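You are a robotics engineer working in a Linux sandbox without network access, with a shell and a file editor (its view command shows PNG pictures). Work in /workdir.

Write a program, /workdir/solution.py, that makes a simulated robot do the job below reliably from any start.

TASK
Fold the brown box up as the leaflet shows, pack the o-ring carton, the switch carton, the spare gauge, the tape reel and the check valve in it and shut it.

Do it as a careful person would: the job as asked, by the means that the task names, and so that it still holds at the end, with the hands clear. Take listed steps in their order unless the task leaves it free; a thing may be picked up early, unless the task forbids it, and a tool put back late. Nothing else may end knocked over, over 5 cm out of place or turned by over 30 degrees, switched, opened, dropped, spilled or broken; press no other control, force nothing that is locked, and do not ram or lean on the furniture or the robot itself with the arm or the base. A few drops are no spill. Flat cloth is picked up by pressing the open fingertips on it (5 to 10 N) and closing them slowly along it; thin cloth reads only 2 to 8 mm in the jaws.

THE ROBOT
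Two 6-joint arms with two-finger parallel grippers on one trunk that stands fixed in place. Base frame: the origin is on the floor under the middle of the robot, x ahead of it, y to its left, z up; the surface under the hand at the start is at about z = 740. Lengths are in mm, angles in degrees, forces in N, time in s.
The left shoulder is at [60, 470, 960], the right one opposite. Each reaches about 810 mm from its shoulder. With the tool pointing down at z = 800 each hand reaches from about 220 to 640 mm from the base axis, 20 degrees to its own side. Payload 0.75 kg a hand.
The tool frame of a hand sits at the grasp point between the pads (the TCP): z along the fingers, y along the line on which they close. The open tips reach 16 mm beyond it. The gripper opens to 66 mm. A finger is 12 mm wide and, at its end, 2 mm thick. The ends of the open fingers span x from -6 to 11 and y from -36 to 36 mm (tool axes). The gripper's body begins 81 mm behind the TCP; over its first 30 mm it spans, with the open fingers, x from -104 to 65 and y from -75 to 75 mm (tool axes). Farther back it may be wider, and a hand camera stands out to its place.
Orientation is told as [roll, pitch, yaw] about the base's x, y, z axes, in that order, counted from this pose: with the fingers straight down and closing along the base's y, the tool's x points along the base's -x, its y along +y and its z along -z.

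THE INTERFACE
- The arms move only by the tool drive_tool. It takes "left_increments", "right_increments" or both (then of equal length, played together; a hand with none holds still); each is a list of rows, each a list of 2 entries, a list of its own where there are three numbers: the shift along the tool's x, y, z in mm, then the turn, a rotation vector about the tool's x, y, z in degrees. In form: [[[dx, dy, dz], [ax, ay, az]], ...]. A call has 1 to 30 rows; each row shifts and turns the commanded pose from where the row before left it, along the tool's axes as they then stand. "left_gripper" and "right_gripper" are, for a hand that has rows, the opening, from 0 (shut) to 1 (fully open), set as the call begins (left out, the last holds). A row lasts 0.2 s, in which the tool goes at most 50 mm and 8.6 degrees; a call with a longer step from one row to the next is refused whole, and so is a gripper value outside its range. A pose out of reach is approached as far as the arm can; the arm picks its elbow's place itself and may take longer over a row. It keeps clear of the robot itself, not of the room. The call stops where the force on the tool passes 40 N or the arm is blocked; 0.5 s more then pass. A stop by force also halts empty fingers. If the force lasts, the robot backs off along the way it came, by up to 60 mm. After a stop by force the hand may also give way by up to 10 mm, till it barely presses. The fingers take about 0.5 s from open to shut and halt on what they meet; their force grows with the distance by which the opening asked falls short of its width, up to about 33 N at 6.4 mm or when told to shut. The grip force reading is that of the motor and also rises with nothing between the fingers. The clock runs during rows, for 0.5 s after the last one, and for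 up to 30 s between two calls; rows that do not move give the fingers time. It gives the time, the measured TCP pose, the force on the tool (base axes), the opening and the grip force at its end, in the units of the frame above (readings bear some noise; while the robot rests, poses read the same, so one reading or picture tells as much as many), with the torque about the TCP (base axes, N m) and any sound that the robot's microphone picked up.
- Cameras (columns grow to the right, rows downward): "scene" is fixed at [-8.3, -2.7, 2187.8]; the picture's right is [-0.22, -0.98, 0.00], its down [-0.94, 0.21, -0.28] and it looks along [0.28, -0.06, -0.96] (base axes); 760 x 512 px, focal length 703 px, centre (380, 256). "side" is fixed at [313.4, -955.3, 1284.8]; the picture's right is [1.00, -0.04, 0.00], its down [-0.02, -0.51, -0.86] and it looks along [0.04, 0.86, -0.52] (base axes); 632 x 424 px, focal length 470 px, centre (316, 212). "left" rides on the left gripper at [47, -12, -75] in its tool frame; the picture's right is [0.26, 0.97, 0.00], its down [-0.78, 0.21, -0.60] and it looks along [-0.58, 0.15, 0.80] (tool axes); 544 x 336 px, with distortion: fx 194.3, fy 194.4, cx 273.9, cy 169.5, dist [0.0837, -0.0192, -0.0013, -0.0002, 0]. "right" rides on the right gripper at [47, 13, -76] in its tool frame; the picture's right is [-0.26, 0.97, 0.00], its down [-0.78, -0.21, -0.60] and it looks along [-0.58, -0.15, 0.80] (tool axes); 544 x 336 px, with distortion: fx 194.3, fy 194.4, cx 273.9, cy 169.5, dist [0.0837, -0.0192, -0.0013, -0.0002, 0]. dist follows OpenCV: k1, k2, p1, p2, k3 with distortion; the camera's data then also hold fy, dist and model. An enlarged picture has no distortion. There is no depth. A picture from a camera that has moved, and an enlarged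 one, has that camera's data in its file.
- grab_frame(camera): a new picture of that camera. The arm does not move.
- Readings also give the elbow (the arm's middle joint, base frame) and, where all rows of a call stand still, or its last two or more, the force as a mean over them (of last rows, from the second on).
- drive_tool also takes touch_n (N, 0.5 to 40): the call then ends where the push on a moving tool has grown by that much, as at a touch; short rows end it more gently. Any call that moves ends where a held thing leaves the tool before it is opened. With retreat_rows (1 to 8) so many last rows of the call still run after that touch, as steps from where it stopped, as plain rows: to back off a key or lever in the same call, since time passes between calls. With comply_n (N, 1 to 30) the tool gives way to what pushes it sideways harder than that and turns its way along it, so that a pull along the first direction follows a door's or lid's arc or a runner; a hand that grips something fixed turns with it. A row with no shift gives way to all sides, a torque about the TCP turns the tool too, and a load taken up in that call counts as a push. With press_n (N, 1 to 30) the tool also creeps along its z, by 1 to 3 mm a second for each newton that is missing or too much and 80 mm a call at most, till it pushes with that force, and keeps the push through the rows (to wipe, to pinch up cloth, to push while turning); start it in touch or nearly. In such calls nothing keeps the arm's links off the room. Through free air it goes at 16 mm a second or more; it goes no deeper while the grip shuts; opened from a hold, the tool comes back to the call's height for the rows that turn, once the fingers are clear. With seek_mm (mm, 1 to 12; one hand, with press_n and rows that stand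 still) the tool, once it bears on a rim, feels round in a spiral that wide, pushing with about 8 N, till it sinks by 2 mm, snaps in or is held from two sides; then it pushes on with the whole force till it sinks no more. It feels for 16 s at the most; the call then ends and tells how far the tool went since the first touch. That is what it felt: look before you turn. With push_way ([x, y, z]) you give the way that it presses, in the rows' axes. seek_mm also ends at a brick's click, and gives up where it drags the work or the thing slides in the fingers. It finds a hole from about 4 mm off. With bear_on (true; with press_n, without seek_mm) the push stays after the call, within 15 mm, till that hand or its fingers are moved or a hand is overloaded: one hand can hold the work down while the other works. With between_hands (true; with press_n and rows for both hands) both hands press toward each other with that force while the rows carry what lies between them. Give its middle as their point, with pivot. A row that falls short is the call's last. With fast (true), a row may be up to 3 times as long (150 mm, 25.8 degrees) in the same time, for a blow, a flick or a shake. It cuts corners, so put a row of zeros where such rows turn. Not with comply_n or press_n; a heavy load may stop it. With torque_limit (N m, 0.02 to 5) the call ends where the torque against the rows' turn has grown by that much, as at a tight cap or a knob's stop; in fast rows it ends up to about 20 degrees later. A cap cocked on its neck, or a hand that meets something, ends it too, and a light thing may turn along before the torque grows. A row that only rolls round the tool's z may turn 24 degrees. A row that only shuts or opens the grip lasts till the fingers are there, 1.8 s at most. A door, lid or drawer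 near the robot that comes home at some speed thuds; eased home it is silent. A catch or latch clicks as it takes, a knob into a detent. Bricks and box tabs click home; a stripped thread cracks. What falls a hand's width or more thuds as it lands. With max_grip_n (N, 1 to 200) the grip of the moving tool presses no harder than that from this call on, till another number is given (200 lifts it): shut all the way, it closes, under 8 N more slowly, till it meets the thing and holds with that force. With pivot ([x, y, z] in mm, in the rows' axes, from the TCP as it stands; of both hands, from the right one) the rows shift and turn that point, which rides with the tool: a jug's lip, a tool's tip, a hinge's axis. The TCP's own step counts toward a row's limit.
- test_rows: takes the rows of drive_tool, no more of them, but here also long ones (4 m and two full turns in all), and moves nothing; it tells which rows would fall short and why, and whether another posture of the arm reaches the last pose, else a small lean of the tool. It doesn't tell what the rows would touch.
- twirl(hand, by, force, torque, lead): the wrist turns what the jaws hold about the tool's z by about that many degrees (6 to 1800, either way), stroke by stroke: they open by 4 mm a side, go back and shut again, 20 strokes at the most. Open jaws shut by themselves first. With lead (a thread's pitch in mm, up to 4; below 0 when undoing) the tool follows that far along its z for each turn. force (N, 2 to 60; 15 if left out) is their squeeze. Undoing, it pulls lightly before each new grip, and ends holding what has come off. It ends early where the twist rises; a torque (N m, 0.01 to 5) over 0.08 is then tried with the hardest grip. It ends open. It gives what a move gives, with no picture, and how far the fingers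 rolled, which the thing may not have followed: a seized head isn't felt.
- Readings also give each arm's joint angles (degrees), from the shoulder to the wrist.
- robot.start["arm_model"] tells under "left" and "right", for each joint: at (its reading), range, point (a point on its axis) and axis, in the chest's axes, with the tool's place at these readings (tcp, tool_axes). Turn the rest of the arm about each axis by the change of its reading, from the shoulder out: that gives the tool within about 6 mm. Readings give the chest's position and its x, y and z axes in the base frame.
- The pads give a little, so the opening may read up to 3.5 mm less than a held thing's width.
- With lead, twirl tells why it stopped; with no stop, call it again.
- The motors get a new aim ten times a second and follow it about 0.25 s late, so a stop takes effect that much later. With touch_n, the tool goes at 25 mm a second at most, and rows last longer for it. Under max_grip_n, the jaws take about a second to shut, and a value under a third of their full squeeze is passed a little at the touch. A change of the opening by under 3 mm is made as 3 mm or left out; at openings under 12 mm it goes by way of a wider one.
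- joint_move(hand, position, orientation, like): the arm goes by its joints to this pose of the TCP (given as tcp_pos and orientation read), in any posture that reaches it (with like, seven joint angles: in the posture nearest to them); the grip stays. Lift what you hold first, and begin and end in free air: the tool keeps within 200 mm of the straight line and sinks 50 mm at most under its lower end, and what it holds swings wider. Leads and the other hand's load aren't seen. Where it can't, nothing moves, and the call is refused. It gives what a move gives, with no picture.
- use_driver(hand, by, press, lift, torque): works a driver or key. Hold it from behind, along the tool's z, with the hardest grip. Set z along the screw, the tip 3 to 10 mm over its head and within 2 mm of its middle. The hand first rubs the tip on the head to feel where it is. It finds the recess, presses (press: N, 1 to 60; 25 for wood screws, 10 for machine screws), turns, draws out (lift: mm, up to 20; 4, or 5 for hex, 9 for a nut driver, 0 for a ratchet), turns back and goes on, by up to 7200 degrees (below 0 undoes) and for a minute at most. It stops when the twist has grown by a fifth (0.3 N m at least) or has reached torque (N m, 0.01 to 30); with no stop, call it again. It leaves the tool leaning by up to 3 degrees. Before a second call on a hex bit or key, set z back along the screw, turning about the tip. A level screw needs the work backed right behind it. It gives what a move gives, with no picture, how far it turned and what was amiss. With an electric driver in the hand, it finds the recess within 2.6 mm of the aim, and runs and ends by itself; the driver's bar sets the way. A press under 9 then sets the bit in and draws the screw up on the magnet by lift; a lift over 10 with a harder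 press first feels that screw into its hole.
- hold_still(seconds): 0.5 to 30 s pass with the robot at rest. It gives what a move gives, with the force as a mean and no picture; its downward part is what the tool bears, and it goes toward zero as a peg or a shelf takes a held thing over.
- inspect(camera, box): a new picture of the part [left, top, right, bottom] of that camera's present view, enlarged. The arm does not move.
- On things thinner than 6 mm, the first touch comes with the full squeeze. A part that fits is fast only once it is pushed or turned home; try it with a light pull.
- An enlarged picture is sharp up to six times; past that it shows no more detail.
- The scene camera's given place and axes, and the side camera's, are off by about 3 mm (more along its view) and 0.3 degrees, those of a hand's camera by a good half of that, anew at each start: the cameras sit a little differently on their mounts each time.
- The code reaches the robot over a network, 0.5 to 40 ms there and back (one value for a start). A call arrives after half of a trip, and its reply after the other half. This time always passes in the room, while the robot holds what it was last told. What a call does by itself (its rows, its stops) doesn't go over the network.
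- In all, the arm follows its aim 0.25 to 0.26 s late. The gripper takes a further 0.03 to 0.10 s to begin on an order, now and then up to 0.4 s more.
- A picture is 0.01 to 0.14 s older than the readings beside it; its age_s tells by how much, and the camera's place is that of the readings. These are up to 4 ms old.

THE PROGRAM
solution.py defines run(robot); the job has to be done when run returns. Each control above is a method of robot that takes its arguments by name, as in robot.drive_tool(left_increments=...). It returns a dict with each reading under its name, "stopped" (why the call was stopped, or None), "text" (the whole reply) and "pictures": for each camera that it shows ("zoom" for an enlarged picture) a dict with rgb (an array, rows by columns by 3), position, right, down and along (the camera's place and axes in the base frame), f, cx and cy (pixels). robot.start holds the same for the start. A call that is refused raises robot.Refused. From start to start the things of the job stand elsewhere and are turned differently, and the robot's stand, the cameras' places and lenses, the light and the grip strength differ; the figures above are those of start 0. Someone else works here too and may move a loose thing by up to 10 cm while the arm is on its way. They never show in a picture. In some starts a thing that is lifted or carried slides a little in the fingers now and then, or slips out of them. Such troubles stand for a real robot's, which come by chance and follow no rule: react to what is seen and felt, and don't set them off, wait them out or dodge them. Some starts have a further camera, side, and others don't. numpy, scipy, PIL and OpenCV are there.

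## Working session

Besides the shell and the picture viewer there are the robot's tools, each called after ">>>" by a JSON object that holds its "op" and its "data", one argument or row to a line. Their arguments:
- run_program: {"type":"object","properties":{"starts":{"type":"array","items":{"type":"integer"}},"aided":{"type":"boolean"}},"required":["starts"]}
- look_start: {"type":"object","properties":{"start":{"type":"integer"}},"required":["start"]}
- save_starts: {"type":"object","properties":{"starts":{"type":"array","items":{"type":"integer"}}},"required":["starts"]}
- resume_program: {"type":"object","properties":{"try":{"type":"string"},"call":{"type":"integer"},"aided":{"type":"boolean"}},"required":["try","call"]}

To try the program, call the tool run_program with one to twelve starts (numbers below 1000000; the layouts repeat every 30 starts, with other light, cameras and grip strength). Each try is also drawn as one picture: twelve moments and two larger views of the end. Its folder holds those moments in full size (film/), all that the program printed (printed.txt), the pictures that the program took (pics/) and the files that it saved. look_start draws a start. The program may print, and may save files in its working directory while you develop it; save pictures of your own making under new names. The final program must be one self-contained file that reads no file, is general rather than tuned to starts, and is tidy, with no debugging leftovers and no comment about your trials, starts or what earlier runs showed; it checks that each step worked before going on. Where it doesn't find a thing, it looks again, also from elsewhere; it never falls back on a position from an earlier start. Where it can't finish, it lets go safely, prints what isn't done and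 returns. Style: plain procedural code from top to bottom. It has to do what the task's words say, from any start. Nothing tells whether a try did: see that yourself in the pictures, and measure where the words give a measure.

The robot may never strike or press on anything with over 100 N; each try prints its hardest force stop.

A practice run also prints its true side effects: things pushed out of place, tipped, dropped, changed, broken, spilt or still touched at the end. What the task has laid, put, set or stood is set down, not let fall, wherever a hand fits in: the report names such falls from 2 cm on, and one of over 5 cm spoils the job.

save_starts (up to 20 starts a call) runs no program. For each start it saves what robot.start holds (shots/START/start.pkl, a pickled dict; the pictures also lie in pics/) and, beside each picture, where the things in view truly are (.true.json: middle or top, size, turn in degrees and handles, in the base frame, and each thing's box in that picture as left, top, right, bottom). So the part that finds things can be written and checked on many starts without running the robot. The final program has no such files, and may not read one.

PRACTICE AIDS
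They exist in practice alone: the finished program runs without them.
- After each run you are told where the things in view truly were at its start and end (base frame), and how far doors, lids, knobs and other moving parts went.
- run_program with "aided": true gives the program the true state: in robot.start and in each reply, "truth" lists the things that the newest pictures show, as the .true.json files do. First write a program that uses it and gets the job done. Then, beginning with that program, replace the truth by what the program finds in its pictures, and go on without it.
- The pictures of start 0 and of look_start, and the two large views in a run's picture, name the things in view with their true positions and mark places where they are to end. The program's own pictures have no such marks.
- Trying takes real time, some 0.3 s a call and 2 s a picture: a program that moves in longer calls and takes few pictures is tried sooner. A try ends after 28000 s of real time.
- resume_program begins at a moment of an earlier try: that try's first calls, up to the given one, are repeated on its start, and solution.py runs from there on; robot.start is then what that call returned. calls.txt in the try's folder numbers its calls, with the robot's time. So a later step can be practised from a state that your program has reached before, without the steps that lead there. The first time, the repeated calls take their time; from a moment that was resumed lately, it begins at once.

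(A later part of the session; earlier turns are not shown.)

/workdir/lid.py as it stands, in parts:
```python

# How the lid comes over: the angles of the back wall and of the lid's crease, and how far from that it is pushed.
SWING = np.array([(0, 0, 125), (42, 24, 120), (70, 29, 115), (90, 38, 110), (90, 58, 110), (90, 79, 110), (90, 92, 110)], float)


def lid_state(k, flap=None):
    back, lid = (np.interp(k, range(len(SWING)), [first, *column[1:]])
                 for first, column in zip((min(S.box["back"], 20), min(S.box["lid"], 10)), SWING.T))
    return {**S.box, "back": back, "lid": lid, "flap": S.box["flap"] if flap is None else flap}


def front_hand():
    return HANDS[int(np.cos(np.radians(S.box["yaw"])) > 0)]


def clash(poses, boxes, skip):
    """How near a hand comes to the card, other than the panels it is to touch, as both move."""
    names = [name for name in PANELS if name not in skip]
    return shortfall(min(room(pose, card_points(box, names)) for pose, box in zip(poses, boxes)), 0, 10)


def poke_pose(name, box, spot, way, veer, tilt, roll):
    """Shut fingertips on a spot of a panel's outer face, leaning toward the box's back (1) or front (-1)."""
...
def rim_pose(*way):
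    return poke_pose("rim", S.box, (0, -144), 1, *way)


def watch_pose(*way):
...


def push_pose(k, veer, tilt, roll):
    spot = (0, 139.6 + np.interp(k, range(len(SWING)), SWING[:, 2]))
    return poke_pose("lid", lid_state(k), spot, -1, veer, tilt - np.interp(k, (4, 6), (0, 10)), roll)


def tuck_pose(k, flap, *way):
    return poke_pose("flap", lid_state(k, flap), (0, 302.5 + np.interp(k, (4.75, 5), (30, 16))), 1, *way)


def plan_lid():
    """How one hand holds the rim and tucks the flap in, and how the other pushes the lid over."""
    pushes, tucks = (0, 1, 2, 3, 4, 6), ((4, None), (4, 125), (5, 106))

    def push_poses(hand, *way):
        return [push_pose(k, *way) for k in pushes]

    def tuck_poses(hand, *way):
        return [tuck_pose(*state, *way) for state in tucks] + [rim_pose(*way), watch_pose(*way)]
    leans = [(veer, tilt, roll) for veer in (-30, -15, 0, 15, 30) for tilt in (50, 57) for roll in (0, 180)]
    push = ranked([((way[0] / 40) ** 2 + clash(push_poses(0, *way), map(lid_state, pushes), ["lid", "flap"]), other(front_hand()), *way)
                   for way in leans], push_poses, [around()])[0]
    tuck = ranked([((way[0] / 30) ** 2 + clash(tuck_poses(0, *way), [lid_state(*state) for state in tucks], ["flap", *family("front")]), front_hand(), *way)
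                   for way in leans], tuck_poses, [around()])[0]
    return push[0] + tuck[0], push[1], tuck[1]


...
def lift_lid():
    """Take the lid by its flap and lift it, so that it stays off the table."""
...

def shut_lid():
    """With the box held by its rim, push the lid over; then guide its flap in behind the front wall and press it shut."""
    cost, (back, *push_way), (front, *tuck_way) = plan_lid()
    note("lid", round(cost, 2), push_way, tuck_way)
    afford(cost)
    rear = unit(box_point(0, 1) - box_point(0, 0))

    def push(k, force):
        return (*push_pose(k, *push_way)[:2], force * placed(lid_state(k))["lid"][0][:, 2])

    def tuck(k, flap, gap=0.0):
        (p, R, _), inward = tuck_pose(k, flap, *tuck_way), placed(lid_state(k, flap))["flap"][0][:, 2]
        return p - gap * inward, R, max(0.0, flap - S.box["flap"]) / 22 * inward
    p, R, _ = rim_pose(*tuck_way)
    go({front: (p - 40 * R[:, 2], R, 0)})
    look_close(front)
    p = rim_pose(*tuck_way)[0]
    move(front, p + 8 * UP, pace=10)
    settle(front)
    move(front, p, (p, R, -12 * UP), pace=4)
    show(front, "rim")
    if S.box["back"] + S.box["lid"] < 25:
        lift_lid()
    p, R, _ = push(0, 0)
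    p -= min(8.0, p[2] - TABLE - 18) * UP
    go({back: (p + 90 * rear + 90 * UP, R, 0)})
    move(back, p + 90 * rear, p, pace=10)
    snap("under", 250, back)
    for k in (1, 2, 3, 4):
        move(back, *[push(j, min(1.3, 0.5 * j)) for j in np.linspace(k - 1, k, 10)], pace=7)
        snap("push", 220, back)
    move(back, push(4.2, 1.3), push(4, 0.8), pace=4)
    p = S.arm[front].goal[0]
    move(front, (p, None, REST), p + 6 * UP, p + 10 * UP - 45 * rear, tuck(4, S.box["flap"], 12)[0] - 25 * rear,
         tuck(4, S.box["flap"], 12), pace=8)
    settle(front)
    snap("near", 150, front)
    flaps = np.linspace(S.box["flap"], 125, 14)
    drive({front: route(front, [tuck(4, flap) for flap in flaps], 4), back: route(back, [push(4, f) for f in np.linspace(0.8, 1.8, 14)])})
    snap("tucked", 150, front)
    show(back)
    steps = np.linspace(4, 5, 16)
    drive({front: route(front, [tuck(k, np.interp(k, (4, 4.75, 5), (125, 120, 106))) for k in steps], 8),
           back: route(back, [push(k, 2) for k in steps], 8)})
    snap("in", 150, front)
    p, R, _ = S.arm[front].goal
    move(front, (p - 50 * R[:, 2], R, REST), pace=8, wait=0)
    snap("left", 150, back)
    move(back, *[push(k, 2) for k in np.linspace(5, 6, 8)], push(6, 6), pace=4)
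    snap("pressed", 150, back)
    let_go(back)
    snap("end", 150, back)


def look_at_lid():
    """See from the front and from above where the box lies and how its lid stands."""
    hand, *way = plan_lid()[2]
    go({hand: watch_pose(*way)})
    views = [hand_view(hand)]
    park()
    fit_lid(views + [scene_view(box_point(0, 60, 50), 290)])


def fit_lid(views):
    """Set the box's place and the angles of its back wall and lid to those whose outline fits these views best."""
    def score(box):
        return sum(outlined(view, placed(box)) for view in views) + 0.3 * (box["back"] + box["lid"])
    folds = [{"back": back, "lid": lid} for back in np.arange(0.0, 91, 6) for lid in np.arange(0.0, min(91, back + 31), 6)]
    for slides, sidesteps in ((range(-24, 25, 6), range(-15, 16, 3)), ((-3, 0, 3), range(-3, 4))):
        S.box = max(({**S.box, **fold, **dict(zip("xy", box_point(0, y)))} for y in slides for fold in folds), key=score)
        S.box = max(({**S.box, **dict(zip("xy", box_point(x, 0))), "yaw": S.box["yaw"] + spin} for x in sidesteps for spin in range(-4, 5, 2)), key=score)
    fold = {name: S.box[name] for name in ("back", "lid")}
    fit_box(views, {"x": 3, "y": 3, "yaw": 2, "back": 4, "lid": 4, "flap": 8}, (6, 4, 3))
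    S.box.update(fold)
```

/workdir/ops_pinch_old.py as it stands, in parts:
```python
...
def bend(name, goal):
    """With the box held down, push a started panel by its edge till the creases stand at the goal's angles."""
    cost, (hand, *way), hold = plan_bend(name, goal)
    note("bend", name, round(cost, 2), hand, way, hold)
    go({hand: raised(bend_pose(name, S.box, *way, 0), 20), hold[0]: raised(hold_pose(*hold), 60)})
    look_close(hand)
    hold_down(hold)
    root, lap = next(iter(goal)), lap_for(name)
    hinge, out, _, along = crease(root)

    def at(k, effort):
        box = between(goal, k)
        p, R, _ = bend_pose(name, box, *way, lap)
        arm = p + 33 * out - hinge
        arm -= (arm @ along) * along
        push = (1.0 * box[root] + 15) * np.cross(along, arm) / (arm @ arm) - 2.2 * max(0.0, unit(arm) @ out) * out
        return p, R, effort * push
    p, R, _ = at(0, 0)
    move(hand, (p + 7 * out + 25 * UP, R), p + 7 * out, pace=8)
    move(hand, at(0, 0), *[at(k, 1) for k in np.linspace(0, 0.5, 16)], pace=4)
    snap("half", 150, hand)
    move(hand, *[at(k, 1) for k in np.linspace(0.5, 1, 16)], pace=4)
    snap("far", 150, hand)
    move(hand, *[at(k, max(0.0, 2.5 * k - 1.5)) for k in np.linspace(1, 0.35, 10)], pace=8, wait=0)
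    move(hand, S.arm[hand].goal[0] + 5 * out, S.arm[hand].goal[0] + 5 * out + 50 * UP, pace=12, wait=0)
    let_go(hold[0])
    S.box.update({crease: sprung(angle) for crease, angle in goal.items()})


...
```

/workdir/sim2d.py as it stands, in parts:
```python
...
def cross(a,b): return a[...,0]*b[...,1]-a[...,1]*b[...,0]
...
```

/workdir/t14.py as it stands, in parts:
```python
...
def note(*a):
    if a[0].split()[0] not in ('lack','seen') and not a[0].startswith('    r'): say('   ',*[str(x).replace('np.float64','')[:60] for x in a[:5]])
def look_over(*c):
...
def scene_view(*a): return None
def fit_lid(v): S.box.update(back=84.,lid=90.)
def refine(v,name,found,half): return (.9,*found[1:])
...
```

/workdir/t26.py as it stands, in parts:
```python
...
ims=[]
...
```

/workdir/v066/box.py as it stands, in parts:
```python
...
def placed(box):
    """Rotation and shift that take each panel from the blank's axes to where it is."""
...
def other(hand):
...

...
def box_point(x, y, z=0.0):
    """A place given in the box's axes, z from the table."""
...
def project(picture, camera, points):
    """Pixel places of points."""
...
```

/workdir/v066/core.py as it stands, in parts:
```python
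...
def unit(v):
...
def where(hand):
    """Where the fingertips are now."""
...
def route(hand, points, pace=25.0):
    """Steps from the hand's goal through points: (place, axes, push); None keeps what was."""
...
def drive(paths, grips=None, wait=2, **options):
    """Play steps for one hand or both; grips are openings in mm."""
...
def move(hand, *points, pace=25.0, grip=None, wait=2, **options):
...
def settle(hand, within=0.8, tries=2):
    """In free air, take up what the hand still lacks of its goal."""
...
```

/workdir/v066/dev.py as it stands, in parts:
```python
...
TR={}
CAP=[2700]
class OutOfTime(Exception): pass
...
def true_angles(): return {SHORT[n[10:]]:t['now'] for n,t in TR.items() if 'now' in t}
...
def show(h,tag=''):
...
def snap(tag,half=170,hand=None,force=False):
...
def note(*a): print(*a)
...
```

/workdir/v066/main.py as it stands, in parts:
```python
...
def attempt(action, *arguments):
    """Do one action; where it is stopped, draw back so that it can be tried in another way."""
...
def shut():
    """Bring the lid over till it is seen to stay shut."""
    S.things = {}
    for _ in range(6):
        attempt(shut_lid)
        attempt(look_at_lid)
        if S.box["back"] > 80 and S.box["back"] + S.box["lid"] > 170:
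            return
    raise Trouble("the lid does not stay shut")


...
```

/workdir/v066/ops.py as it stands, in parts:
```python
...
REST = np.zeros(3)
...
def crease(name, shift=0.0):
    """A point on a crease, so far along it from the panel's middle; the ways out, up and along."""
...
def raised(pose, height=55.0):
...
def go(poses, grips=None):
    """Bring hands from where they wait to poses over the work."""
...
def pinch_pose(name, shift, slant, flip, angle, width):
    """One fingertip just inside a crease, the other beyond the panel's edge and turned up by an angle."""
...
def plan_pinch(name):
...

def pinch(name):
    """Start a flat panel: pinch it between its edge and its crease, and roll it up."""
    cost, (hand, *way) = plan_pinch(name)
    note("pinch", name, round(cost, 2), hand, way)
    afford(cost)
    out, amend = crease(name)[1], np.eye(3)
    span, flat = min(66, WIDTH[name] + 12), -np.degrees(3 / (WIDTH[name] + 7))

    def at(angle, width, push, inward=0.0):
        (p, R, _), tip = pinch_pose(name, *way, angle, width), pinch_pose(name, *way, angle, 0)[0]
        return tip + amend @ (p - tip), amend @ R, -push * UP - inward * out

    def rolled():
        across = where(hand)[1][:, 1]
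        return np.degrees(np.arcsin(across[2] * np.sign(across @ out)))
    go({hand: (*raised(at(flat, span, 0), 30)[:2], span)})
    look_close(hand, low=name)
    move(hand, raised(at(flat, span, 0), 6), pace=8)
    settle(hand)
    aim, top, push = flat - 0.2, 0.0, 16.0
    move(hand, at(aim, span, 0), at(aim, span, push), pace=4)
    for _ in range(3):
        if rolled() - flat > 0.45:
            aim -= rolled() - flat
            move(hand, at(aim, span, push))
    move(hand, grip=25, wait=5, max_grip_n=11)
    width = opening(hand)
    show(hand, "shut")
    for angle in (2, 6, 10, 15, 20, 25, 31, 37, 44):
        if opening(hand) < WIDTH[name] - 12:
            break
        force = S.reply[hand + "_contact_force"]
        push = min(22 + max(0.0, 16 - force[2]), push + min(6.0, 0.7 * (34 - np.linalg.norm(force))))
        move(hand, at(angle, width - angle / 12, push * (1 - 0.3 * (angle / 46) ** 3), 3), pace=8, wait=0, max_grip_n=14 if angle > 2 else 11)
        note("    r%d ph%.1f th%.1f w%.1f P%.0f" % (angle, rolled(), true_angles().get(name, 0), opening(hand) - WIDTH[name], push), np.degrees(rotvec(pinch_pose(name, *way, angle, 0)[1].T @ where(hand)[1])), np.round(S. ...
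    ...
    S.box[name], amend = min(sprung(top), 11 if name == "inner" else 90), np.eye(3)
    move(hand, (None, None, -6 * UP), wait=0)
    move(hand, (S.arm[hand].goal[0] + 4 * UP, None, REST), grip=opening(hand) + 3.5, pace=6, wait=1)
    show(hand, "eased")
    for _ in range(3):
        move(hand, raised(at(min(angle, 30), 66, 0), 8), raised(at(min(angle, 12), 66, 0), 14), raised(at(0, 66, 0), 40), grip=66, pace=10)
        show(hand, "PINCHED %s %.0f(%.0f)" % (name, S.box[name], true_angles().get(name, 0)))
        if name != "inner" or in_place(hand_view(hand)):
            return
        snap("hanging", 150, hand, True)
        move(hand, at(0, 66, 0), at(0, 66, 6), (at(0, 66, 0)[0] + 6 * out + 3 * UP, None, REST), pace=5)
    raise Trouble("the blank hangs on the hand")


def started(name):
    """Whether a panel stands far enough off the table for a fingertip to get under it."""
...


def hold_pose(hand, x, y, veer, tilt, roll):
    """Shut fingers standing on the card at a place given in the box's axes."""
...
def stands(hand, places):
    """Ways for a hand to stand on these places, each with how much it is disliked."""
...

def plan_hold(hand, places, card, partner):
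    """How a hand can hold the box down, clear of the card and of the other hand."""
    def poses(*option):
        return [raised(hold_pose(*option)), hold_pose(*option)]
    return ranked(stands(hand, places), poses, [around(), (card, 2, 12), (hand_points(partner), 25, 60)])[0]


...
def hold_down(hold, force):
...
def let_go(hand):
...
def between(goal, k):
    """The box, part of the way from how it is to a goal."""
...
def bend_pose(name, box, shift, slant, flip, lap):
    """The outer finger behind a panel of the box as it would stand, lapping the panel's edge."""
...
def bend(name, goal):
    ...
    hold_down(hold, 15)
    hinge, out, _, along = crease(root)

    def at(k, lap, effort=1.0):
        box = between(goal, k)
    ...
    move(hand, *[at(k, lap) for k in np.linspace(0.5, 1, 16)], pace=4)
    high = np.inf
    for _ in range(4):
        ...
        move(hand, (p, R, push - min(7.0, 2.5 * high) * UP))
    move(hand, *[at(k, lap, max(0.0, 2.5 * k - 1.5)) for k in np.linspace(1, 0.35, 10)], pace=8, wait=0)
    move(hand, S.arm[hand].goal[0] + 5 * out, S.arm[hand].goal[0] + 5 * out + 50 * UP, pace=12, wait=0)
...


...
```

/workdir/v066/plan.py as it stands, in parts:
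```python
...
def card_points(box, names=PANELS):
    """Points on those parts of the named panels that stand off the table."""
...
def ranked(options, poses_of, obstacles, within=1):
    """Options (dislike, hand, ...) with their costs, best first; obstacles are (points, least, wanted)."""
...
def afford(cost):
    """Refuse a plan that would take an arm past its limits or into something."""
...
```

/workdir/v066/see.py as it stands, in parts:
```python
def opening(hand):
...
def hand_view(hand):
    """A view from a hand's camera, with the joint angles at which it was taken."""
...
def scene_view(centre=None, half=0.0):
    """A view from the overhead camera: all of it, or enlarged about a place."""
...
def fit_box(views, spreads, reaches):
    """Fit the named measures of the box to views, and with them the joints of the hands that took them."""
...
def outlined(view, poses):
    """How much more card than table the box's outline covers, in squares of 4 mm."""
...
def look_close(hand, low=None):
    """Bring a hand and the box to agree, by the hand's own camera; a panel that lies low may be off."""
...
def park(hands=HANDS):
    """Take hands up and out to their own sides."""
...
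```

View /workdir/v/a.png

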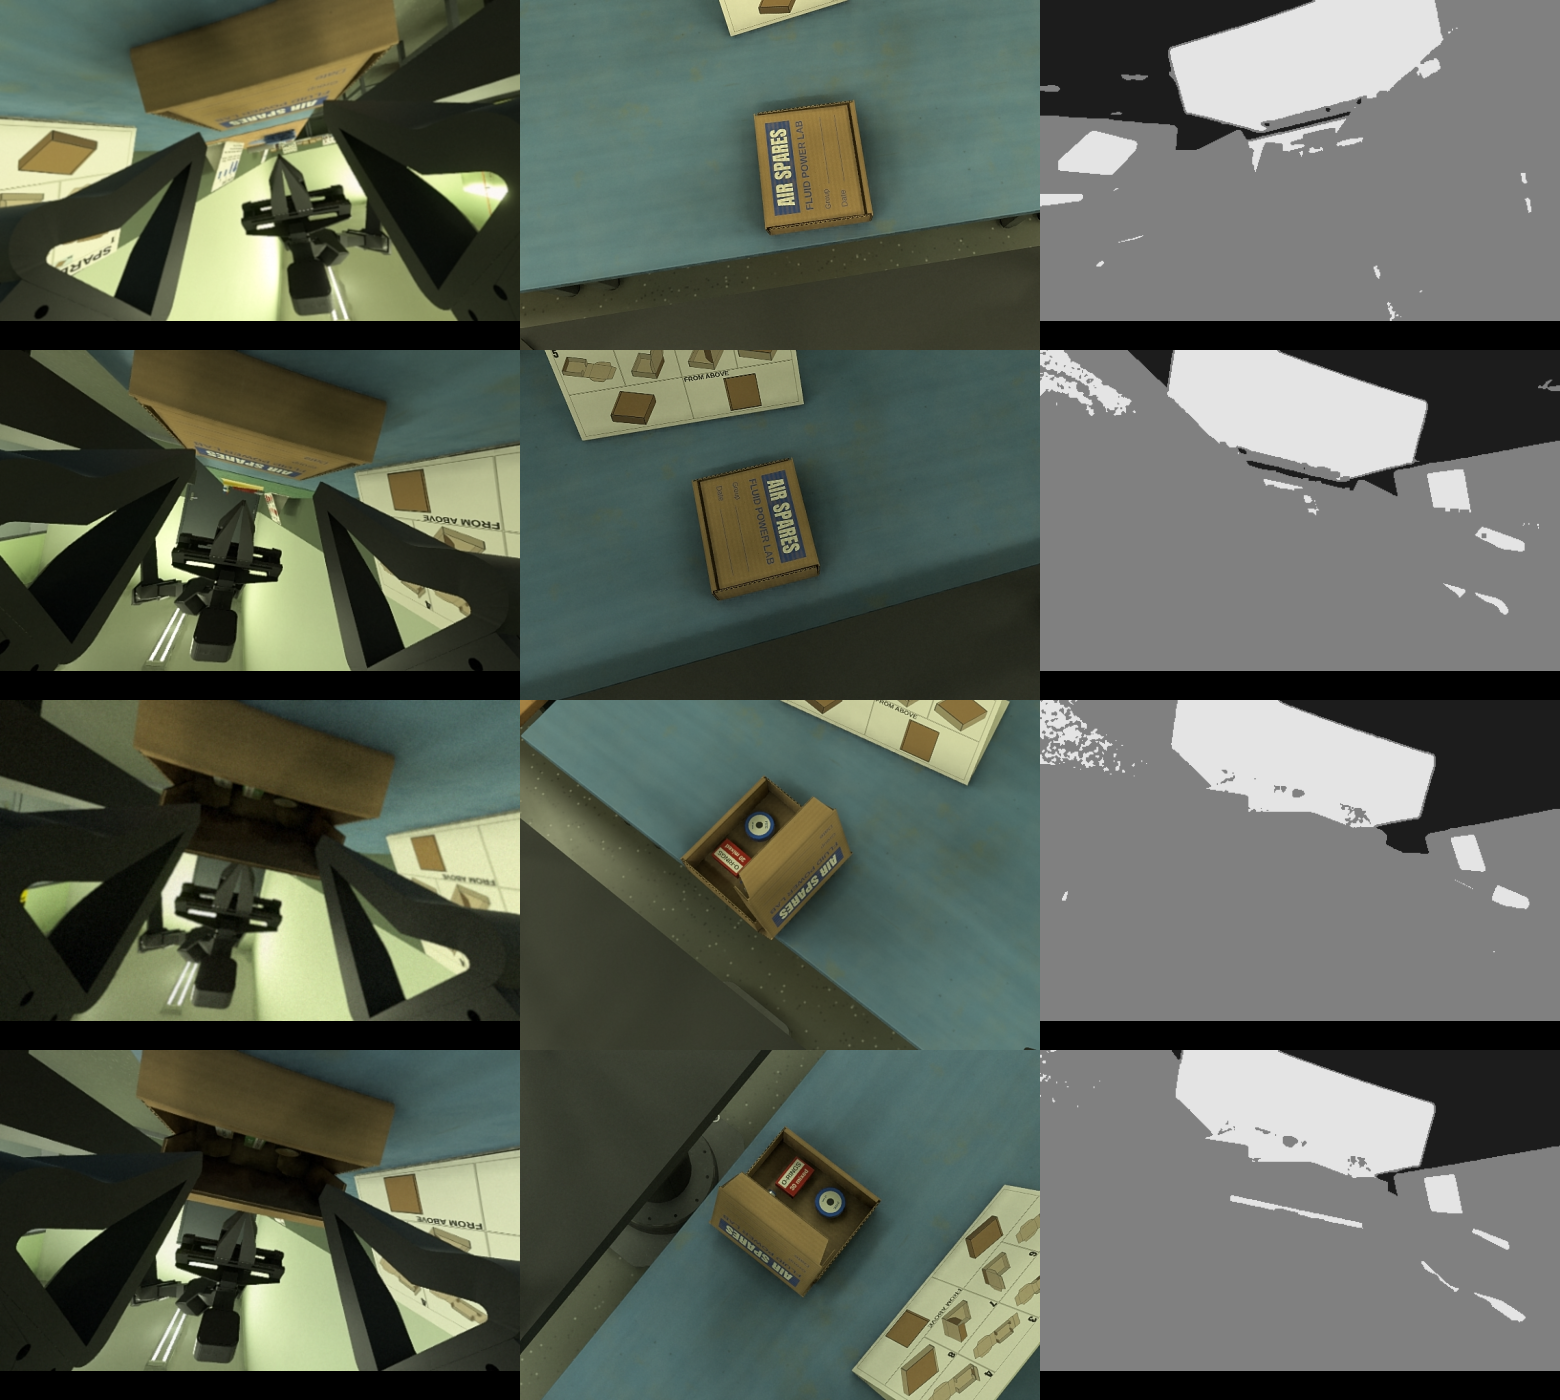

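```bash
cd /workdir; python3 - <<'E'
s=open('lid.py').read()
s=s.replace('''    folds = [{"back": back, "lid": lid} for back in np.arange(0.0, 91, 6)''','''    light = views[0].picture["rgb"][..., 1]
    views[0].brown[(views[0].brown == 0) & (light > 1.3 * np.median(light[views[0].brown > 0]))] = -1
    folds = [{"back": back, "lid": lid} for back in np.arange(0.0, 91, 6)''')
open('lid.py','w').write(s)
E
grep -n "light" lid.py; time python3 t26.py
```

```text
167:    light = views[0].picture["rgb"][..., 1]
168:    views[0].brown[(views[0].brown == 0) & (light > 1.3 * np.median(light[views[0].brown > 0]))] = -1
2 90 back 90 lid 90 was 90 90 true 90 94 [-1.6  1.2  0.5] 4
5 72 back 84 lid 90 was 82 66 true 91 94 [4.  4.8 0.8] 4
5 74 back 90 lid 84 was 82 73 true 88 94 [4.  8.2 0.8] 4
5 76 back 84 lid 90 was 87 68 true 88 94 [4.  4.3 0.8] 4
7 73 back 90 lid 90 was 89 90 true 91 95 [ 0.3 -4.2 -1. ] 4
10 90 back 90 lid 90 was 83 90 true 91 94 [ 2.4 -5.1  0.1] 4
14 78 back 90 lid 90 was 89 90 true 90 94 [ 1.1  1.2 -0.4] 4
15 83 back 42 lid 60 was 51 58 true 91 70 [2.9 5.1 0.8] 4
15 85 back 42 lid 66 was 59 40 true 84 73 [3.9 5.5 0.1] 4
15 87 back 48 lid 54 was 89 6 true 81 59 [3.6 3.2 0.8] 4
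16 78 back 60 lid 90 was 49 55 true 90 70 [-5.7  1.  -0.1] 4
16 80 back 66 lid 90 was 46 60 true 84 72 [-5.3  4.   0.6] 4
16 82 back 48 lid 54 was 72 42 true 52 54 [-8.4  1.3  0.5] 4
17 72 back 60 lid 90 was 48 54 true 91 70 [ 1.6 -1.8 -0.2] 4
17 74 back 48 lid 54 was 42 72 true 88 67 [1.4 0.7 0.5] 4
17 76 back 72 lid 48 was 89 12 true 52 57 [2.2 0.  0.2] 4
real	1m7.870s
user	1m7.881s
sys	0m0.156s
```

```bash
cd /workdir; python3 - <<'E'
s=open('lid.py').read()
a=s.index('# How the lid comes over'); b=s.index('def front_hand')
s=s[:a]+'''# How the lid comes over: the angles of the back wall and of the lid's crease, and how far from that it is pushed.
SWING = np.array([(0, 0, 125), (42, 24, 120), (70, 29, 100), (90, 38, 62), (90, 58, 62), (90, 80, 62), (90, 92, 62)], float)
# The angles at which the two can come to rest: sprung back from somewhere on that way, or held by the flap.
RESTS = [(0, 0), (10, 0), (20, 5), (32, 10), (44, 15), (47, 28), (50, 42), (51, 54), (86, 78), (88, 86), (90, 93)]


def swing_at(k):
    """A row of the lid's way from where it rests; with its crease bent already, it is pushed close to that."""
    back, lid, way = S.box["back"], min(S.box["lid"], 56), SWING.copy()
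    way[0, :2] = min(back, 20), min(lid, 10)
    if lid > 35:
        way[:4] = (back - 15, lid, 25), (back, lid, 25), (90, lid, 25), (90, lid, 62)
    return [np.interp(k, range(len(way)), column) for column in way.T]


def lid_state(k, flap=None):
    back, lid, _ = swing_at(k)
    return {**S.box, "back": back, "lid": lid, "flap": S.box["flap"] if flap is None else flap}


'''+s[b:]
s=s.replace('''    return poke_pose("rim", S.box, (0, -144), 1, *way)''','''    p, R, _ = poke_pose("rim", S.box, (0, -144), 1, *way)
    return p + box_point(0, 7) - box_point(0, 0, 2), R, 0''')
s=s.replace('''    spot = (0, 139.6 + np.interp(k, range(len(SWING)), SWING[:, 2]))
    return poke_pose("lid", lid_state(k), spot, -1,''','''    return poke_pose("lid", lid_state(k), (0, 139.6 + swing_at(k)[2]), -1,''')
s=s.replace("np.interp(k, (4.75, 5), (30, 16))","np.interp(k, (4.73, 5), (33, 16))")
s=s.replace("((4, None), (4, 125), (5, 106))","((4, None), (4, 126), (5, 108))")
a=s.index('def shut_lid'); b=s.index('def look_at_lid')
s=s[:a]+'''def shut_lid():
    """With the box held by its rim, push the lid over; then guide its flap in behind the front wall and press it shut."""
    cost, (back, *push_way), (front, *tuck_way) = plan_lid()
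    note("lid", round(cost, 2), push_way, tuck_way)
    afford(cost)
    rear, rest = unit(box_point(0, 1) - box_point(0, 0)), S.box["flap"]

    def push(k, force, tucking=0.0):
        inward = placed(lid_state(k))["lid"][0][:, 2]
        return *push_pose(k, *push_way)[:2], (force + 1.4 * tucking) * inward - 0.3 * tucking * rear

    def tuck(k, flap, gap=0.0):
        (p, R, _), inward = tuck_pose(k, flap, *tuck_way), placed(lid_state(k, flap))["flap"][0][:, 2]
        return p - gap * inward, R, 2.9 * max(0.0, flap - rest) / (126 - rest) * inward
    p, R, _ = rim_pose(*tuck_way)
    go({front: (p - 40 * R[:, 2], R, 0)})
    look_close(front)
    p = rim_pose(*tuck_way)[0]
    move(front, p + 14 * UP, pace=10)
    settle(front)
    move(front, p, (p, R, -12 * UP), pace=4)
    snap("rim", 150, front)
    if S.box["back"] + S.box["lid"] < 20:
        lift_lid()
    rest = S.box["flap"]
    p, R, _ = push(0, 0)
    p -= min(8.0, p[2] - TABLE - 18) * UP
    go({back: (p + 90 * rear + 90 * UP, R, 0)})
    move(back, p + 90 * rear, p, pace=10)
    snap("under", 250, back)
    for k in (1, 2, 3, 4):
        move(back, *[push(j, min(1.6, 0.5 * j)) for j in np.linspace(k - 1, k, 10)], pace=7)
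        snap("push", 220, back)
    move(back, push(4.25, 1.6), push(4, 1), pace=4)
    p = S.arm[front].goal[0]
    move(front, (p, None, REST), p + 9 * UP, p + 12 * UP - 45 * rear, tuck(4, rest, 12)[0] - 25 * rear, tuck(4, rest, 12), pace=8)
    settle(front)
    snap("near", 150, front)
    shares = np.linspace(0, 1, 14)
    if not SKIP:
      drive({front: route(front, [tuck(4, rest + share * (126 - rest)) for share in shares], 4),
           back: route(back, [push(4, 1, share) for share in shares])})
      snap("tucked", 150, front)
      show(back)
      steps = np.linspace(4, 5, 16)
      drive({front: route(front, [tuck(k, np.interp(k, (4, 4.73, 5), (126, 125, 108))) for k in steps], 8),
           back: route(back, [push(k, 1, np.interp(k, (4.73, 5), (1, 0.5))) for k in steps], 8)})
      snap("in", 150, front)
    SKIP.clear()
    p, R, _ = S.arm[front].goal
    move(front, (p - 50 * R[:, 2], R, REST), pace=8, wait=0)
    snap("left", 150, back)
    S.box["flap"] = 25.0
    move(back, *[push(k, 3) for k in np.linspace(5, 6, 8)], push(6, 11), pace=4)
    snap("pressed", 150, back)
    let_go(back)
    snap("end", 150, back)


def press_lid():
    """Press down a lid that stands ajar with its flap inside."""
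    cost, (hand, *way), _ = plan_lid()
    afford(cost)
    go({hand: raised(push_pose(4.8, *way), 30)})
    move(hand, *[(*push_pose(k, *way)[:2], -force * UP) for k, force in ((4.8, 0), (5, 3), (6, 3), (6, 14))], pace=4)
    let_go(hand)


'''+s[b:]
a=s.index('def fit_lid')
s=s[:a]+'''def fit_lid(views):
    """Set the box's place and the angles of its back wall and lid to those whose outline fits these views best."""
    def score(box):
        return sum(outlined(view, placed(box)) for view in views) + 0.3 * (box["back"] + box["lid"])
    brown, light = views[0].brown, views[0].picture["rgb"][..., 1]
    brown[(brown == 0) & (light > 1.3 * np.median(light[brown >= brown.max()]))] = -1
    rest = S.box["flap"]
    folds = [{"back": back, "lid": lid, "flap": 85 if lid > 60 else rest} for back, lid in RESTS]
    for slides, sidesteps in ((range(-24, 25, 4), range(-15, 16, 3)), (range(-4, 5, 2), range(-3, 4))):
        S.box = max(({**S.box, **fold, **dict(zip("xy", box_point(0, y)))} for y in slides for fold in folds), key=score)
        S.box = max(({**S.box, **dict(zip("xy", box_point(x, 0))), "yaw": S.box["yaw"] + spin} for x in sidesteps for spin in range(-4, 5, 2)), key=score)
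    fold = {"back": S.box["back"], "lid": S.box["lid"], "flap": rest}
    fit_box(views, {"x": 3, "y": 3, "yaw": 2, "back": 4, "lid": 4, "flap": 15}, (6, 4, 3))
    S.box.update(fold)
'''
open('lid.py','w').write(s)
E
sed -i 's/^CAP=\[2700\]/CAP=[2700]\nSKIP=[]/' dev.py; cat tools.py | head -20; time python3 t26.py
```

```text
for f in ('core','box','plan','see','find','ops','pack','lid','main','dev'): exec(open(f'/workdir/{f}.py').read())
import json,time
MOUNT={'left':(turn([-31.15,-23.97,72.4],1),np.array([44.8,-12.55,-91.6])),'right':(turn([-25.64,-33.35,100.78],1),np.array([44.6,12.25,-91.8]))}
def hand_from(h,pic):
    c=camera_of(pic); U,_,V=np.linalg.svd(c[0]@MOUNT[h][0].T); R=U@V; return c[1]-R@MOUNT[h][1],R
S.setbacks=0; S.chance=np.random.default_rng(1)
print=say
2 90 back 90 lid 93 was 90 90 true 90 94 [-1.5  1.3  0.5] 1
5 72 back 90 lid 93 was 82 66 true 91 94 [4.  4.8 0.8] 1
5 74 back 88 lid 86 was 82 73 true 88 94 [4.  4.5 0.8] 1
5 76 back 88 lid 86 was 87 68 true 88 94 [4.  4.3 0.9] 1
7 73 back 90 lid 93 was 89 90 true 91 95 [ 0.3 -4.1 -1. ] 1
10 90 back 90 lid 93 was 83 90 true 91 94 [ 1.9 -4.6 -0.1] 1
14 78 back 90 lid 93 was 89 90 true 90 94 [ 1.1  1.2 -0.4] 1
15 83 back 90 lid 93 was 51 58 true 91 70 [2.9 5.1 0.9] 1
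15 85 back 90 lid 93 was 59 40 true 84 73 [3.9 5.5 0.1] 1
15 87 back 51 lid 54 was 89 6 true 81 59 [3.6 3.2 0.9] 1
16 78 back 90 lid 93 was 49 55 true 90 70 [-6.   1.1 -0.1] 1
16 80 back 90 lid 93 was 46 60 true 84 72 [-5.2  3.9  0.6] 1
16 82 back 51 lid 54 was 72 42 true 52 54 [-10.1   2.6  -0.7] 1
17 72 back 90 lid 93 was 48 54 true 91 70 [-0.1  0.7 -0.2] 1
17 74 back 50 lid 42 was 42 72 true 88 67 [1.5 0.7 0.5] 1
17 76 back 51 lid 54 was 89 12 true 52 57 [2.1 0.1 0.2] 1
real	0m13.028s
user	0m13.100s
sys	0m0.104s
```

View /workdir/v/a.png

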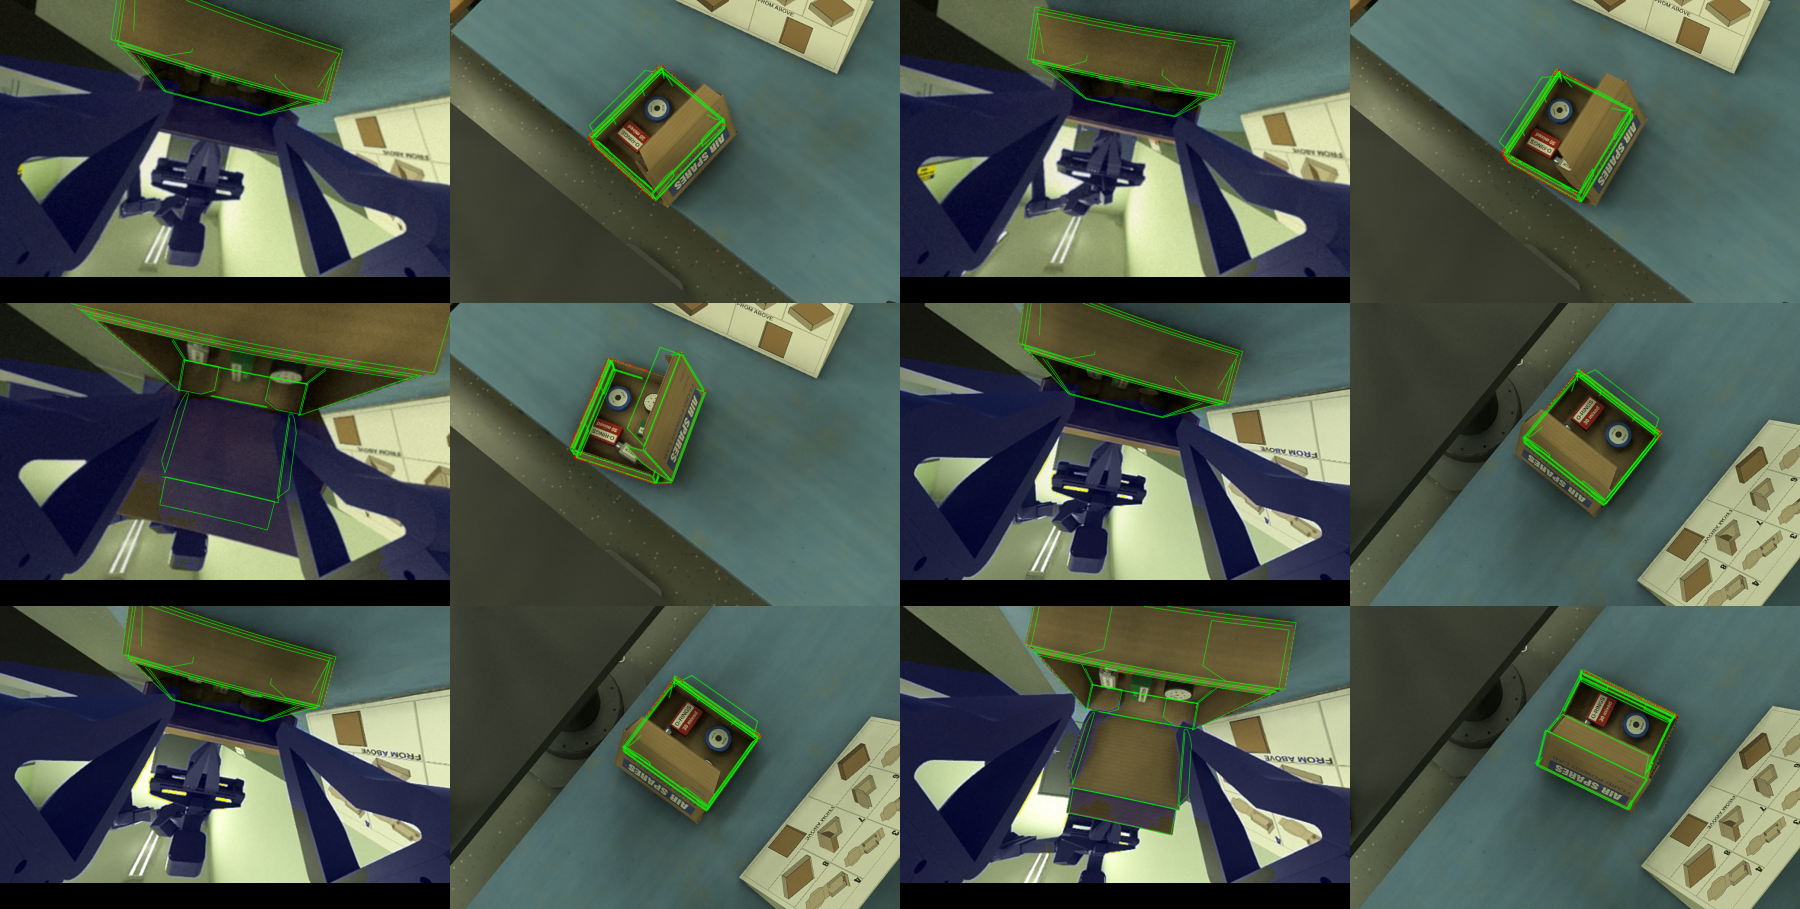

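```bash
cd /workdir; python3 - <<'E'
s=open('lid.py').read()
a=s.index('def look_at_lid')
s=s[:a]+'''def look_at_lid():
    """See from the front and from above where the box lies and how its lid stands."""
    park()
    above = scene_view(box_point(0, 60, 50), 290)
    hand, *way = plan_lid()[2]
    go({hand: watch_pose(*way)})
    views = [hand_view(hand), above]
    park()
    fit_lid(views)


def hidden(view):
    """Whether a view from above shows only card where the things lie in the front of the box."""
    points = np.array([box_point(x, y, 40) for x in range(-70, 71, 2) for y in range(-60, 1, 2)])
    pixels = project(view.picture, view.camera, points)[None].astype(np.float32)
    share = (cv2.remap(view.brown, pixels, None, cv2.INTER_NEAREST) > 0).mean()
    note("   hidden %.2f" % share)
    return share > 0.85


def fit_lid(views):
    """Set the box's place and the angles of its back wall and lid to those whose outline fits these views best."""
    def score(box):
        return sum(outlined(view, placed(box)) for view in views) + 0.3 * (box["back"] + box["lid"])
    brown, light = views[0].brown, views[0].picture["rgb"][..., 1]
    brown[(brown == 0) & (light > 1.3 * np.median(light[brown >= brown.max()]))] = -1
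    rest, rests = S.box["flap"], RESTS
    for slides, sidesteps in ((range(-24, 25, 4), range(-15, 16, 3)), (range(-6, 7, 2), range(-3, 4))):
        folds = [{"back": back, "lid": lid, "flap": 85 if lid > 60 else rest} for back, lid in rests]
        S.box = max(({**S.box, **fold, **dict(zip("xy", box_point(0, y)))} for y in slides for fold in folds), key=score)
        S.box = max(({**S.box, **dict(zip("xy", box_point(x, 0))), "yaw": S.box["yaw"] + spin} for x in sidesteps for spin in range(-4, 5, 2)), key=score)
        rests = RESTS[-3:] if hidden(views[1]) else RESTS[:-3]
    fold = {"back": S.box["back"], "lid": S.box["lid"], "flap": rest}
    fit_box(views, {"x": 3, "y": 3, "yaw": 2, "back": 4, "lid": 4, "flap": 15}, (6, 4, 3))
    S.box.update(fold)
'''
open('lid.py','w').write(s)
E
time python3 t26.py | paste - - - | cut -c1-150
```

```text
   hidden 1.00	   hidden 1.00	2 90 back 90 lid 93 was 90 90 true 90 94 [-1.5  1.3  0.5] 1
   hidden 1.00	   hidden 1.00	5 72 back 90 lid 93 was 82 66 true 91 94 [4.  4.8 0.8] 1
   hidden 1.00	   hidden 1.00	5 74 back 88 lid 86 was 82 73 true 88 94 [4.  4.5 0.8] 1
   hidden 1.00	   hidden 1.00	5 76 back 88 lid 86 was 87 68 true 88 94 [4.  4.3 0.9] 1
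   hidden 1.00	   hidden 1.00	7 73 back 90 lid 93 was 89 90 true 91 95 [ 0.3 -4.1 -1. ] 1
   hidden 1.00	   hidden 1.00	10 90 back 90 lid 93 was 83 90 true 91 94 [ 1.9 -4.6 -0.1] 1
   hidden 1.00	   hidden 1.00	14 78 back 90 lid 93 was 89 90 true 90 94 [ 1.1  1.2 -0.4] 1
   hidden 0.50	   hidden 0.50	15 83 back 50 lid 42 was 51 58 true 91 70 [2.9 5.  0.8] 1
   hidden 0.50	   hidden 0.51	15 85 back 51 lid 54 was 59 40 true 84 73 [3.9 5.5 0.1] 1
   hidden 0.54	   hidden 0.51	15 87 back 51 lid 54 was 89 6 true 81 59 [3.6 3.2 0.9] 1
   hidden 0.48	   hidden 0.48	16 78 back 50 lid 42 was 49 55 true 90 70 [-6.   1.1 -0.1] 1
   hidden 0.49	   hidden 0.49	16 80 back 50 lid 42 was 46 60 true 84 72 [-5.3  4.   0.7] 1
   hidden 0.48	   hidden 0.49	16 82 back 51 lid 54 was 72 42 true 52 54 [-10.1   2.6  -0.7] 1
   hidden 0.47	   hidden 0.49	17 72 back 50 lid 42 was 48 54 true 91 70 [-0.1  0.7 -0.2] 1
   hidden 0.46	   hidden 0.47	17 74 back 50 lid 42 was 42 72 true 88 67 [1.5 0.7 0.5] 1
   hidden 0.50	   hidden 0.50	17 76 back 51 lid 54 was 89 12 true 52 57 [2.1 0.1 0.2] 1
real	0m13.571s
user	0m13.581s
sys	0m0.143s
```

```bash
cd /workdir; python3 - <<'E'
s=open('lid.py').read()
s=s.replace("return share > 0.85","return share > 0.8")
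s=s.replace('''    rear, rest = unit(box_point(0, 1) - box_point(0, 0)), S.box["flap"]
''','''    rear = unit(box_point(0, 1) - box_point(0, 0))
''')
open('lid.py','w').write(s)
s=open('main.py').read()
s=s.replace('''        attempt(shut_lid)
        attempt(look_at_lid)
        if S.box["back"] > 80 and S.box["back"] + S.box["lid"] > 170:''','''        attempt(press_lid if S.box["lid"] > 60 else shut_lid)
        attempt(look_at_lid)
        if S.box["back"] + S.box["lid"] > 170:''')
open('main.py','w').write(s)

s=open('ops.py').read()
s=s.replace('''def pinch(name):
    """Start a flat panel: pinch it between its edge and its crease, and roll it up."""
    cost, (hand, *way) = plan_pinch(name)
    note("pinch", name, round(cost, 2), hand, way)
    afford(cost)
''','''def plan_guard(name, hand, way):
    """How the other hand can hold the blank down while a pinching one lets go, though the pinch draws it along."""
    point, out = crease(name, way[0])[:2]
    y0 = 220 if PANELS[name][0] == "lid" else 0
    drawn = {**S.box, name: 45.0, "x": S.box["x"] - 30 * out[0], "y": S.box["y"] - 30 * out[1]}
    flat, (p, R, width) = pinch_pose(name, *way, 0, 66), pinch_pose(name, *way, 46, 55)
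    return plan_hold(other(hand), [(x, y0 + y) for x in (-55, 0, 55) for y in (-55, 0, 55)],
                     np.vstack([card_points(S.box), card_points(drawn)]), [raised(flat), flat, (p, R, width), (p - 28 * out, R, width)], point)


def pinch(name):
    """Start a flat panel: pinch it between its edge and its crease, and roll it up."""
    cost, (hand, *way) = plan_pinch(name)
    more, hold = plan_guard(name, hand, way)
    note("pinch", name, round(cost, 2), hand, way, round(more, 2), hold)
    afford(cost + more)
''')
s=s.replace('''    go({hand: (*raised(at(flat, span, 0), 30)[:2], span)})
    look_close(hand, low=name)
    move(hand, raised(at(flat, span, 0), 6), pace=8)
''','''    go({hand: (*raised(at(flat, span, 0), 30)[:2], span), hold[0]: raised(hold_pose(*hold), 60)})
    look_close(hand, low=name)
    drive({hand: route(hand, [raised(at(flat, span, 0), 6)], 8), hold[0]: route(hold[0], [raised(hold_pose(*hold), 16)[0]], 12)})
''')
s=s.replace('''    for angle in (2, 6, 10, 15, 20, 25, 31, 37, 44):''','''    for angle in (2, 6, 10, 15, 20, 25, 31, 37) + (42,) * (name != "inner"):''')
s=s.replace('''0.7 * (34 - np.linalg.norm(force))))''','''0.7 * ((34 if angle < 31 else 27) - np.linalg.norm(force))))''')
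a=s.index('''    move(hand, (None, None, -6 * UP), wait=0)
    move(hand, (S.arm[hand].goal[0] + 4 * UP'''); b=s.index('def started')
s=s[:a]+'''    move(hand, (None, None, -6 * UP), wait=0)
    hold_down(hold, 20)
    move(hand, (S.arm[hand].goal[0] + 4 * UP, None, REST), grip=opening(hand) + 3.5, pace=6, wait=1)
    show(hand, "eased")
    move(hand, raised(at(min(angle, 30), 66, 0), 8), raised(at(min(angle, 12), 66, 0), 14), raised(at(0, 66, 0), 70), grip=66, pace=10)
    show(hand, "PINCHED %s %.0f(%.0f)" % (name, S.box[name], true_angles().get(name, 0)))
    show(hold[0], "  guard")
    let_go(hold[0])


'''+s[b:]
s=s.replace('''def plan_hold(hand, places, card, partner):
    """How a hand can hold the box down, clear of the card and of the other hand."""
    def poses(*option):
        return [raised(hold_pose(*option)), hold_pose(*option)]
    return ranked(stands(hand, places), poses,''','''def plan_hold(hand, places, card, partner, near=None):
    """How a hand can hold the box down, clear of the card and of the other hand, and if need be near a point."""
    def poses(*option):
        return [raised(hold_pose(*option)), hold_pose(*option)]
    options = [(dislike + (0 if near is None else np.linalg.norm(box_point(*way[1:3]) - near) / 60), *way)
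               for dislike, *way in stands(hand, places)]
    return ranked(options, poses,''')
a=s.index('''    def at(k, lap, effort=1.0):'''); b=s.index('''    high = np.inf''')
s=s[:a]+'''    laps = min(14, bend_pose(name, S.box, 0, 0, 1, 0)[0][2] - TABLE - 3), 20 if "wing" in name else 14

    def at(k, effort=1.0):
        box = between(goal, k)
        p, R, _ = bend_pose(name, box, *way, np.interp(k, (0.25, 0.55), laps))
        arm = p + 33 * out - hinge
        arm -= (arm @ along) * along
        push = (1.0 * box[root] + 15) * np.cross(along, arm) / (arm @ arm) - 2.2 * max(0.0, unit(arm) @ out) * out
        return p + lead * out, R, effort * push
    lead, first, last = 0.0, S.box[root], goal[root]
    p, R, _ = at(0)
    move(hand, (p + 7 * out + 25 * UP, R), p + 7 * out, at(0, 0), pace=6, wait=0)
    marks = [0] + [(angle - first) / (last - first) for angle in (60, 90, 110, 125, 140, 155) if first + 10 < angle < last - 5] + [1]
    for begin, end in zip(marks, marks[1:]):
        move(hand, *[at(k) for k in np.linspace(begin, end, int(30 * (end - begin)) + 2)], pace=4, wait=1)
        ahead = (at(end)[0] - lead * out - where(hand)[0]) @ out
        note("    b%.0f true %.0f ahead %.1f high %.1f" % (between(goal, end)[root], true_angles().get(root, 0), ahead, where(hand)[0][2] - at(end)[0][2]))
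        lead = np.clip(lead + ahead, 0, 14)
'''+s[b:]
s=s.replace("move(hand, *[at(k, lap, max(0.0, 2.5 * k - 1.5)) for k in np.linspace(1, 0.35, 10)]","move(hand, *[at(k, max(0.0, 2.5 * k - 1.5)) for k in np.linspace(1, 0.35, 10)]")
s=s.replace("for begin, end in zip(marks, marks[1:]):\n        move(hand, *[at(k) for k in np.linspace(begin, end, int(30 * (end - begin)) + 2)]","for start, end in zip(marks, marks[1:]):\n        move(hand, *[at(k) for k in np.linspace(start, end, int(30 * (end - start)) + 2)]")
s=s.replace("hinge, out, _, along = crease(root)\n\n    laps","hinge, out, _, along = crease(root)\n    laps")
open('ops.py','w').write(s)
E
sed -i "s/def fit_lid(v): S.box.update(back=84.,lid=90.)/FL=[(90.,93.),(86.,78.),(51.,54.)]*9\ndef fit_lid(v): S.box.update(zip(('back','lid'),FL.pop()))/; s/not a\[0\].startswith('    r')/not a[0].startswith('    ')/; s/for x in a\[:5\]/for x in a[:7]/" t14.py
(timeout 500 python3 t14.py 0 > /tmp/m0.txt 2>&1 &) ; timeout 500 python3 t14.py 5 > /tmp/m5.txt 2>&1; sleep 5; grep -E "pinch|LONG|##|lid|Error|Trace|line" /tmp/m0.txt /tmp/m5.txt | cut -c1-170; nproc
```

```text
/tmp/m0.txt:    pinch side+ 0.0 left [0, 0, -1] 21.35 ('right', 55, 55, 40, 45, 0)
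/tmp/m0.txt:    pinch side- 1.34 left [-70, 0, 1] 4.93 ('right', 55, 55, 20, 45, 0)
/tmp/m0.txt:## raising the sides 298 cpu 12
/tmp/m0.txt:## turning the ears in 722 cpu 53
/tmp/m0.txt:    pinch inner 0.35 left [0, -4, -1] 5.09 ('right', 0, 55, 40, 45, 90)
/tmp/m0.txt:## locking the front wall 850 cpu 4
/tmp/m0.txt:    pinch wing+ 0.01 right [10, 0, 1] 22.52 ('left', 55, 165, -20, 15, 90)
/tmp/m0.txt:    pinch wing- 1.0 right [45, 0, -1] 17.94 ('left', 55, 165, 40, 35, 0)
/tmp/m0.txt:    pinch flap 0.03 right [0, 0, -1] 25.03 ('left', 0, 165, -20, 35, 90)
/tmp/m0.txt:## creasing the lid's wings and flap 1207 cpu 15
/tmp/m0.txt:## packing 1455 cpu 2
/tmp/m0.txt:    lid 0.06 [0, 50, 180] [0, 57, 0]
/tmp/m0.txt:    lid 0.0 [0, 50, 0] [0, 57, 0]
/tmp/m0.txt:## shutting the lid 1697 cpu 2
/tmp/m5.txt:    pinch side- 0.06 right [0, 0, -1] 15.33 ('left', 55, 55, -40, 45, 0)
/tmp/m5.txt:    pinch side+ 1.15 right [70, -4, -1] 5.09 ('left', -55, 55, -20, 45, 0)
/tmp/m5.txt:## raising the sides 333 cpu 13
/tmp/m5.txt:## turning the ears in 764 cpu 53
/tmp/m5.txt:    pinch inner 0.39 right [0, 4, 1] 5.09 ('left', 0, 55, -40, 45, -90)
/tmp/m5.txt:## locking the front wall 891 cpu 4
/tmp/m5.txt:    pinch wing- 0.01 left [-10, 0, -1] 22.61 ('right', -55, 165, 20, 15, -90)
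/tmp/m5.txt:    pinch wing+ 1.23 left [-45, 0, 1] 17.83 ('right', -55, 165, -40, 35, 0)
/tmp/m5.txt:    pinch flap 0.03 left [0, 0, 1] 25.03 ('right', 0, 165, 20, 35, -90)
/tmp/m5.txt:## creasing the lid's wings and flap 1253 cpu 15
/tmp/m5.txt:## packing 1473 cpu 2
/tmp/m5.txt:    lid 0.06 [0, 50, 180] [0, 57, 0]
/tmp/m5.txt:    lid 0.0 [0, 50, 0] [0, 57, 0]
/tmp/m5.txt:## shutting the lid 1715 cpu 2
2
```

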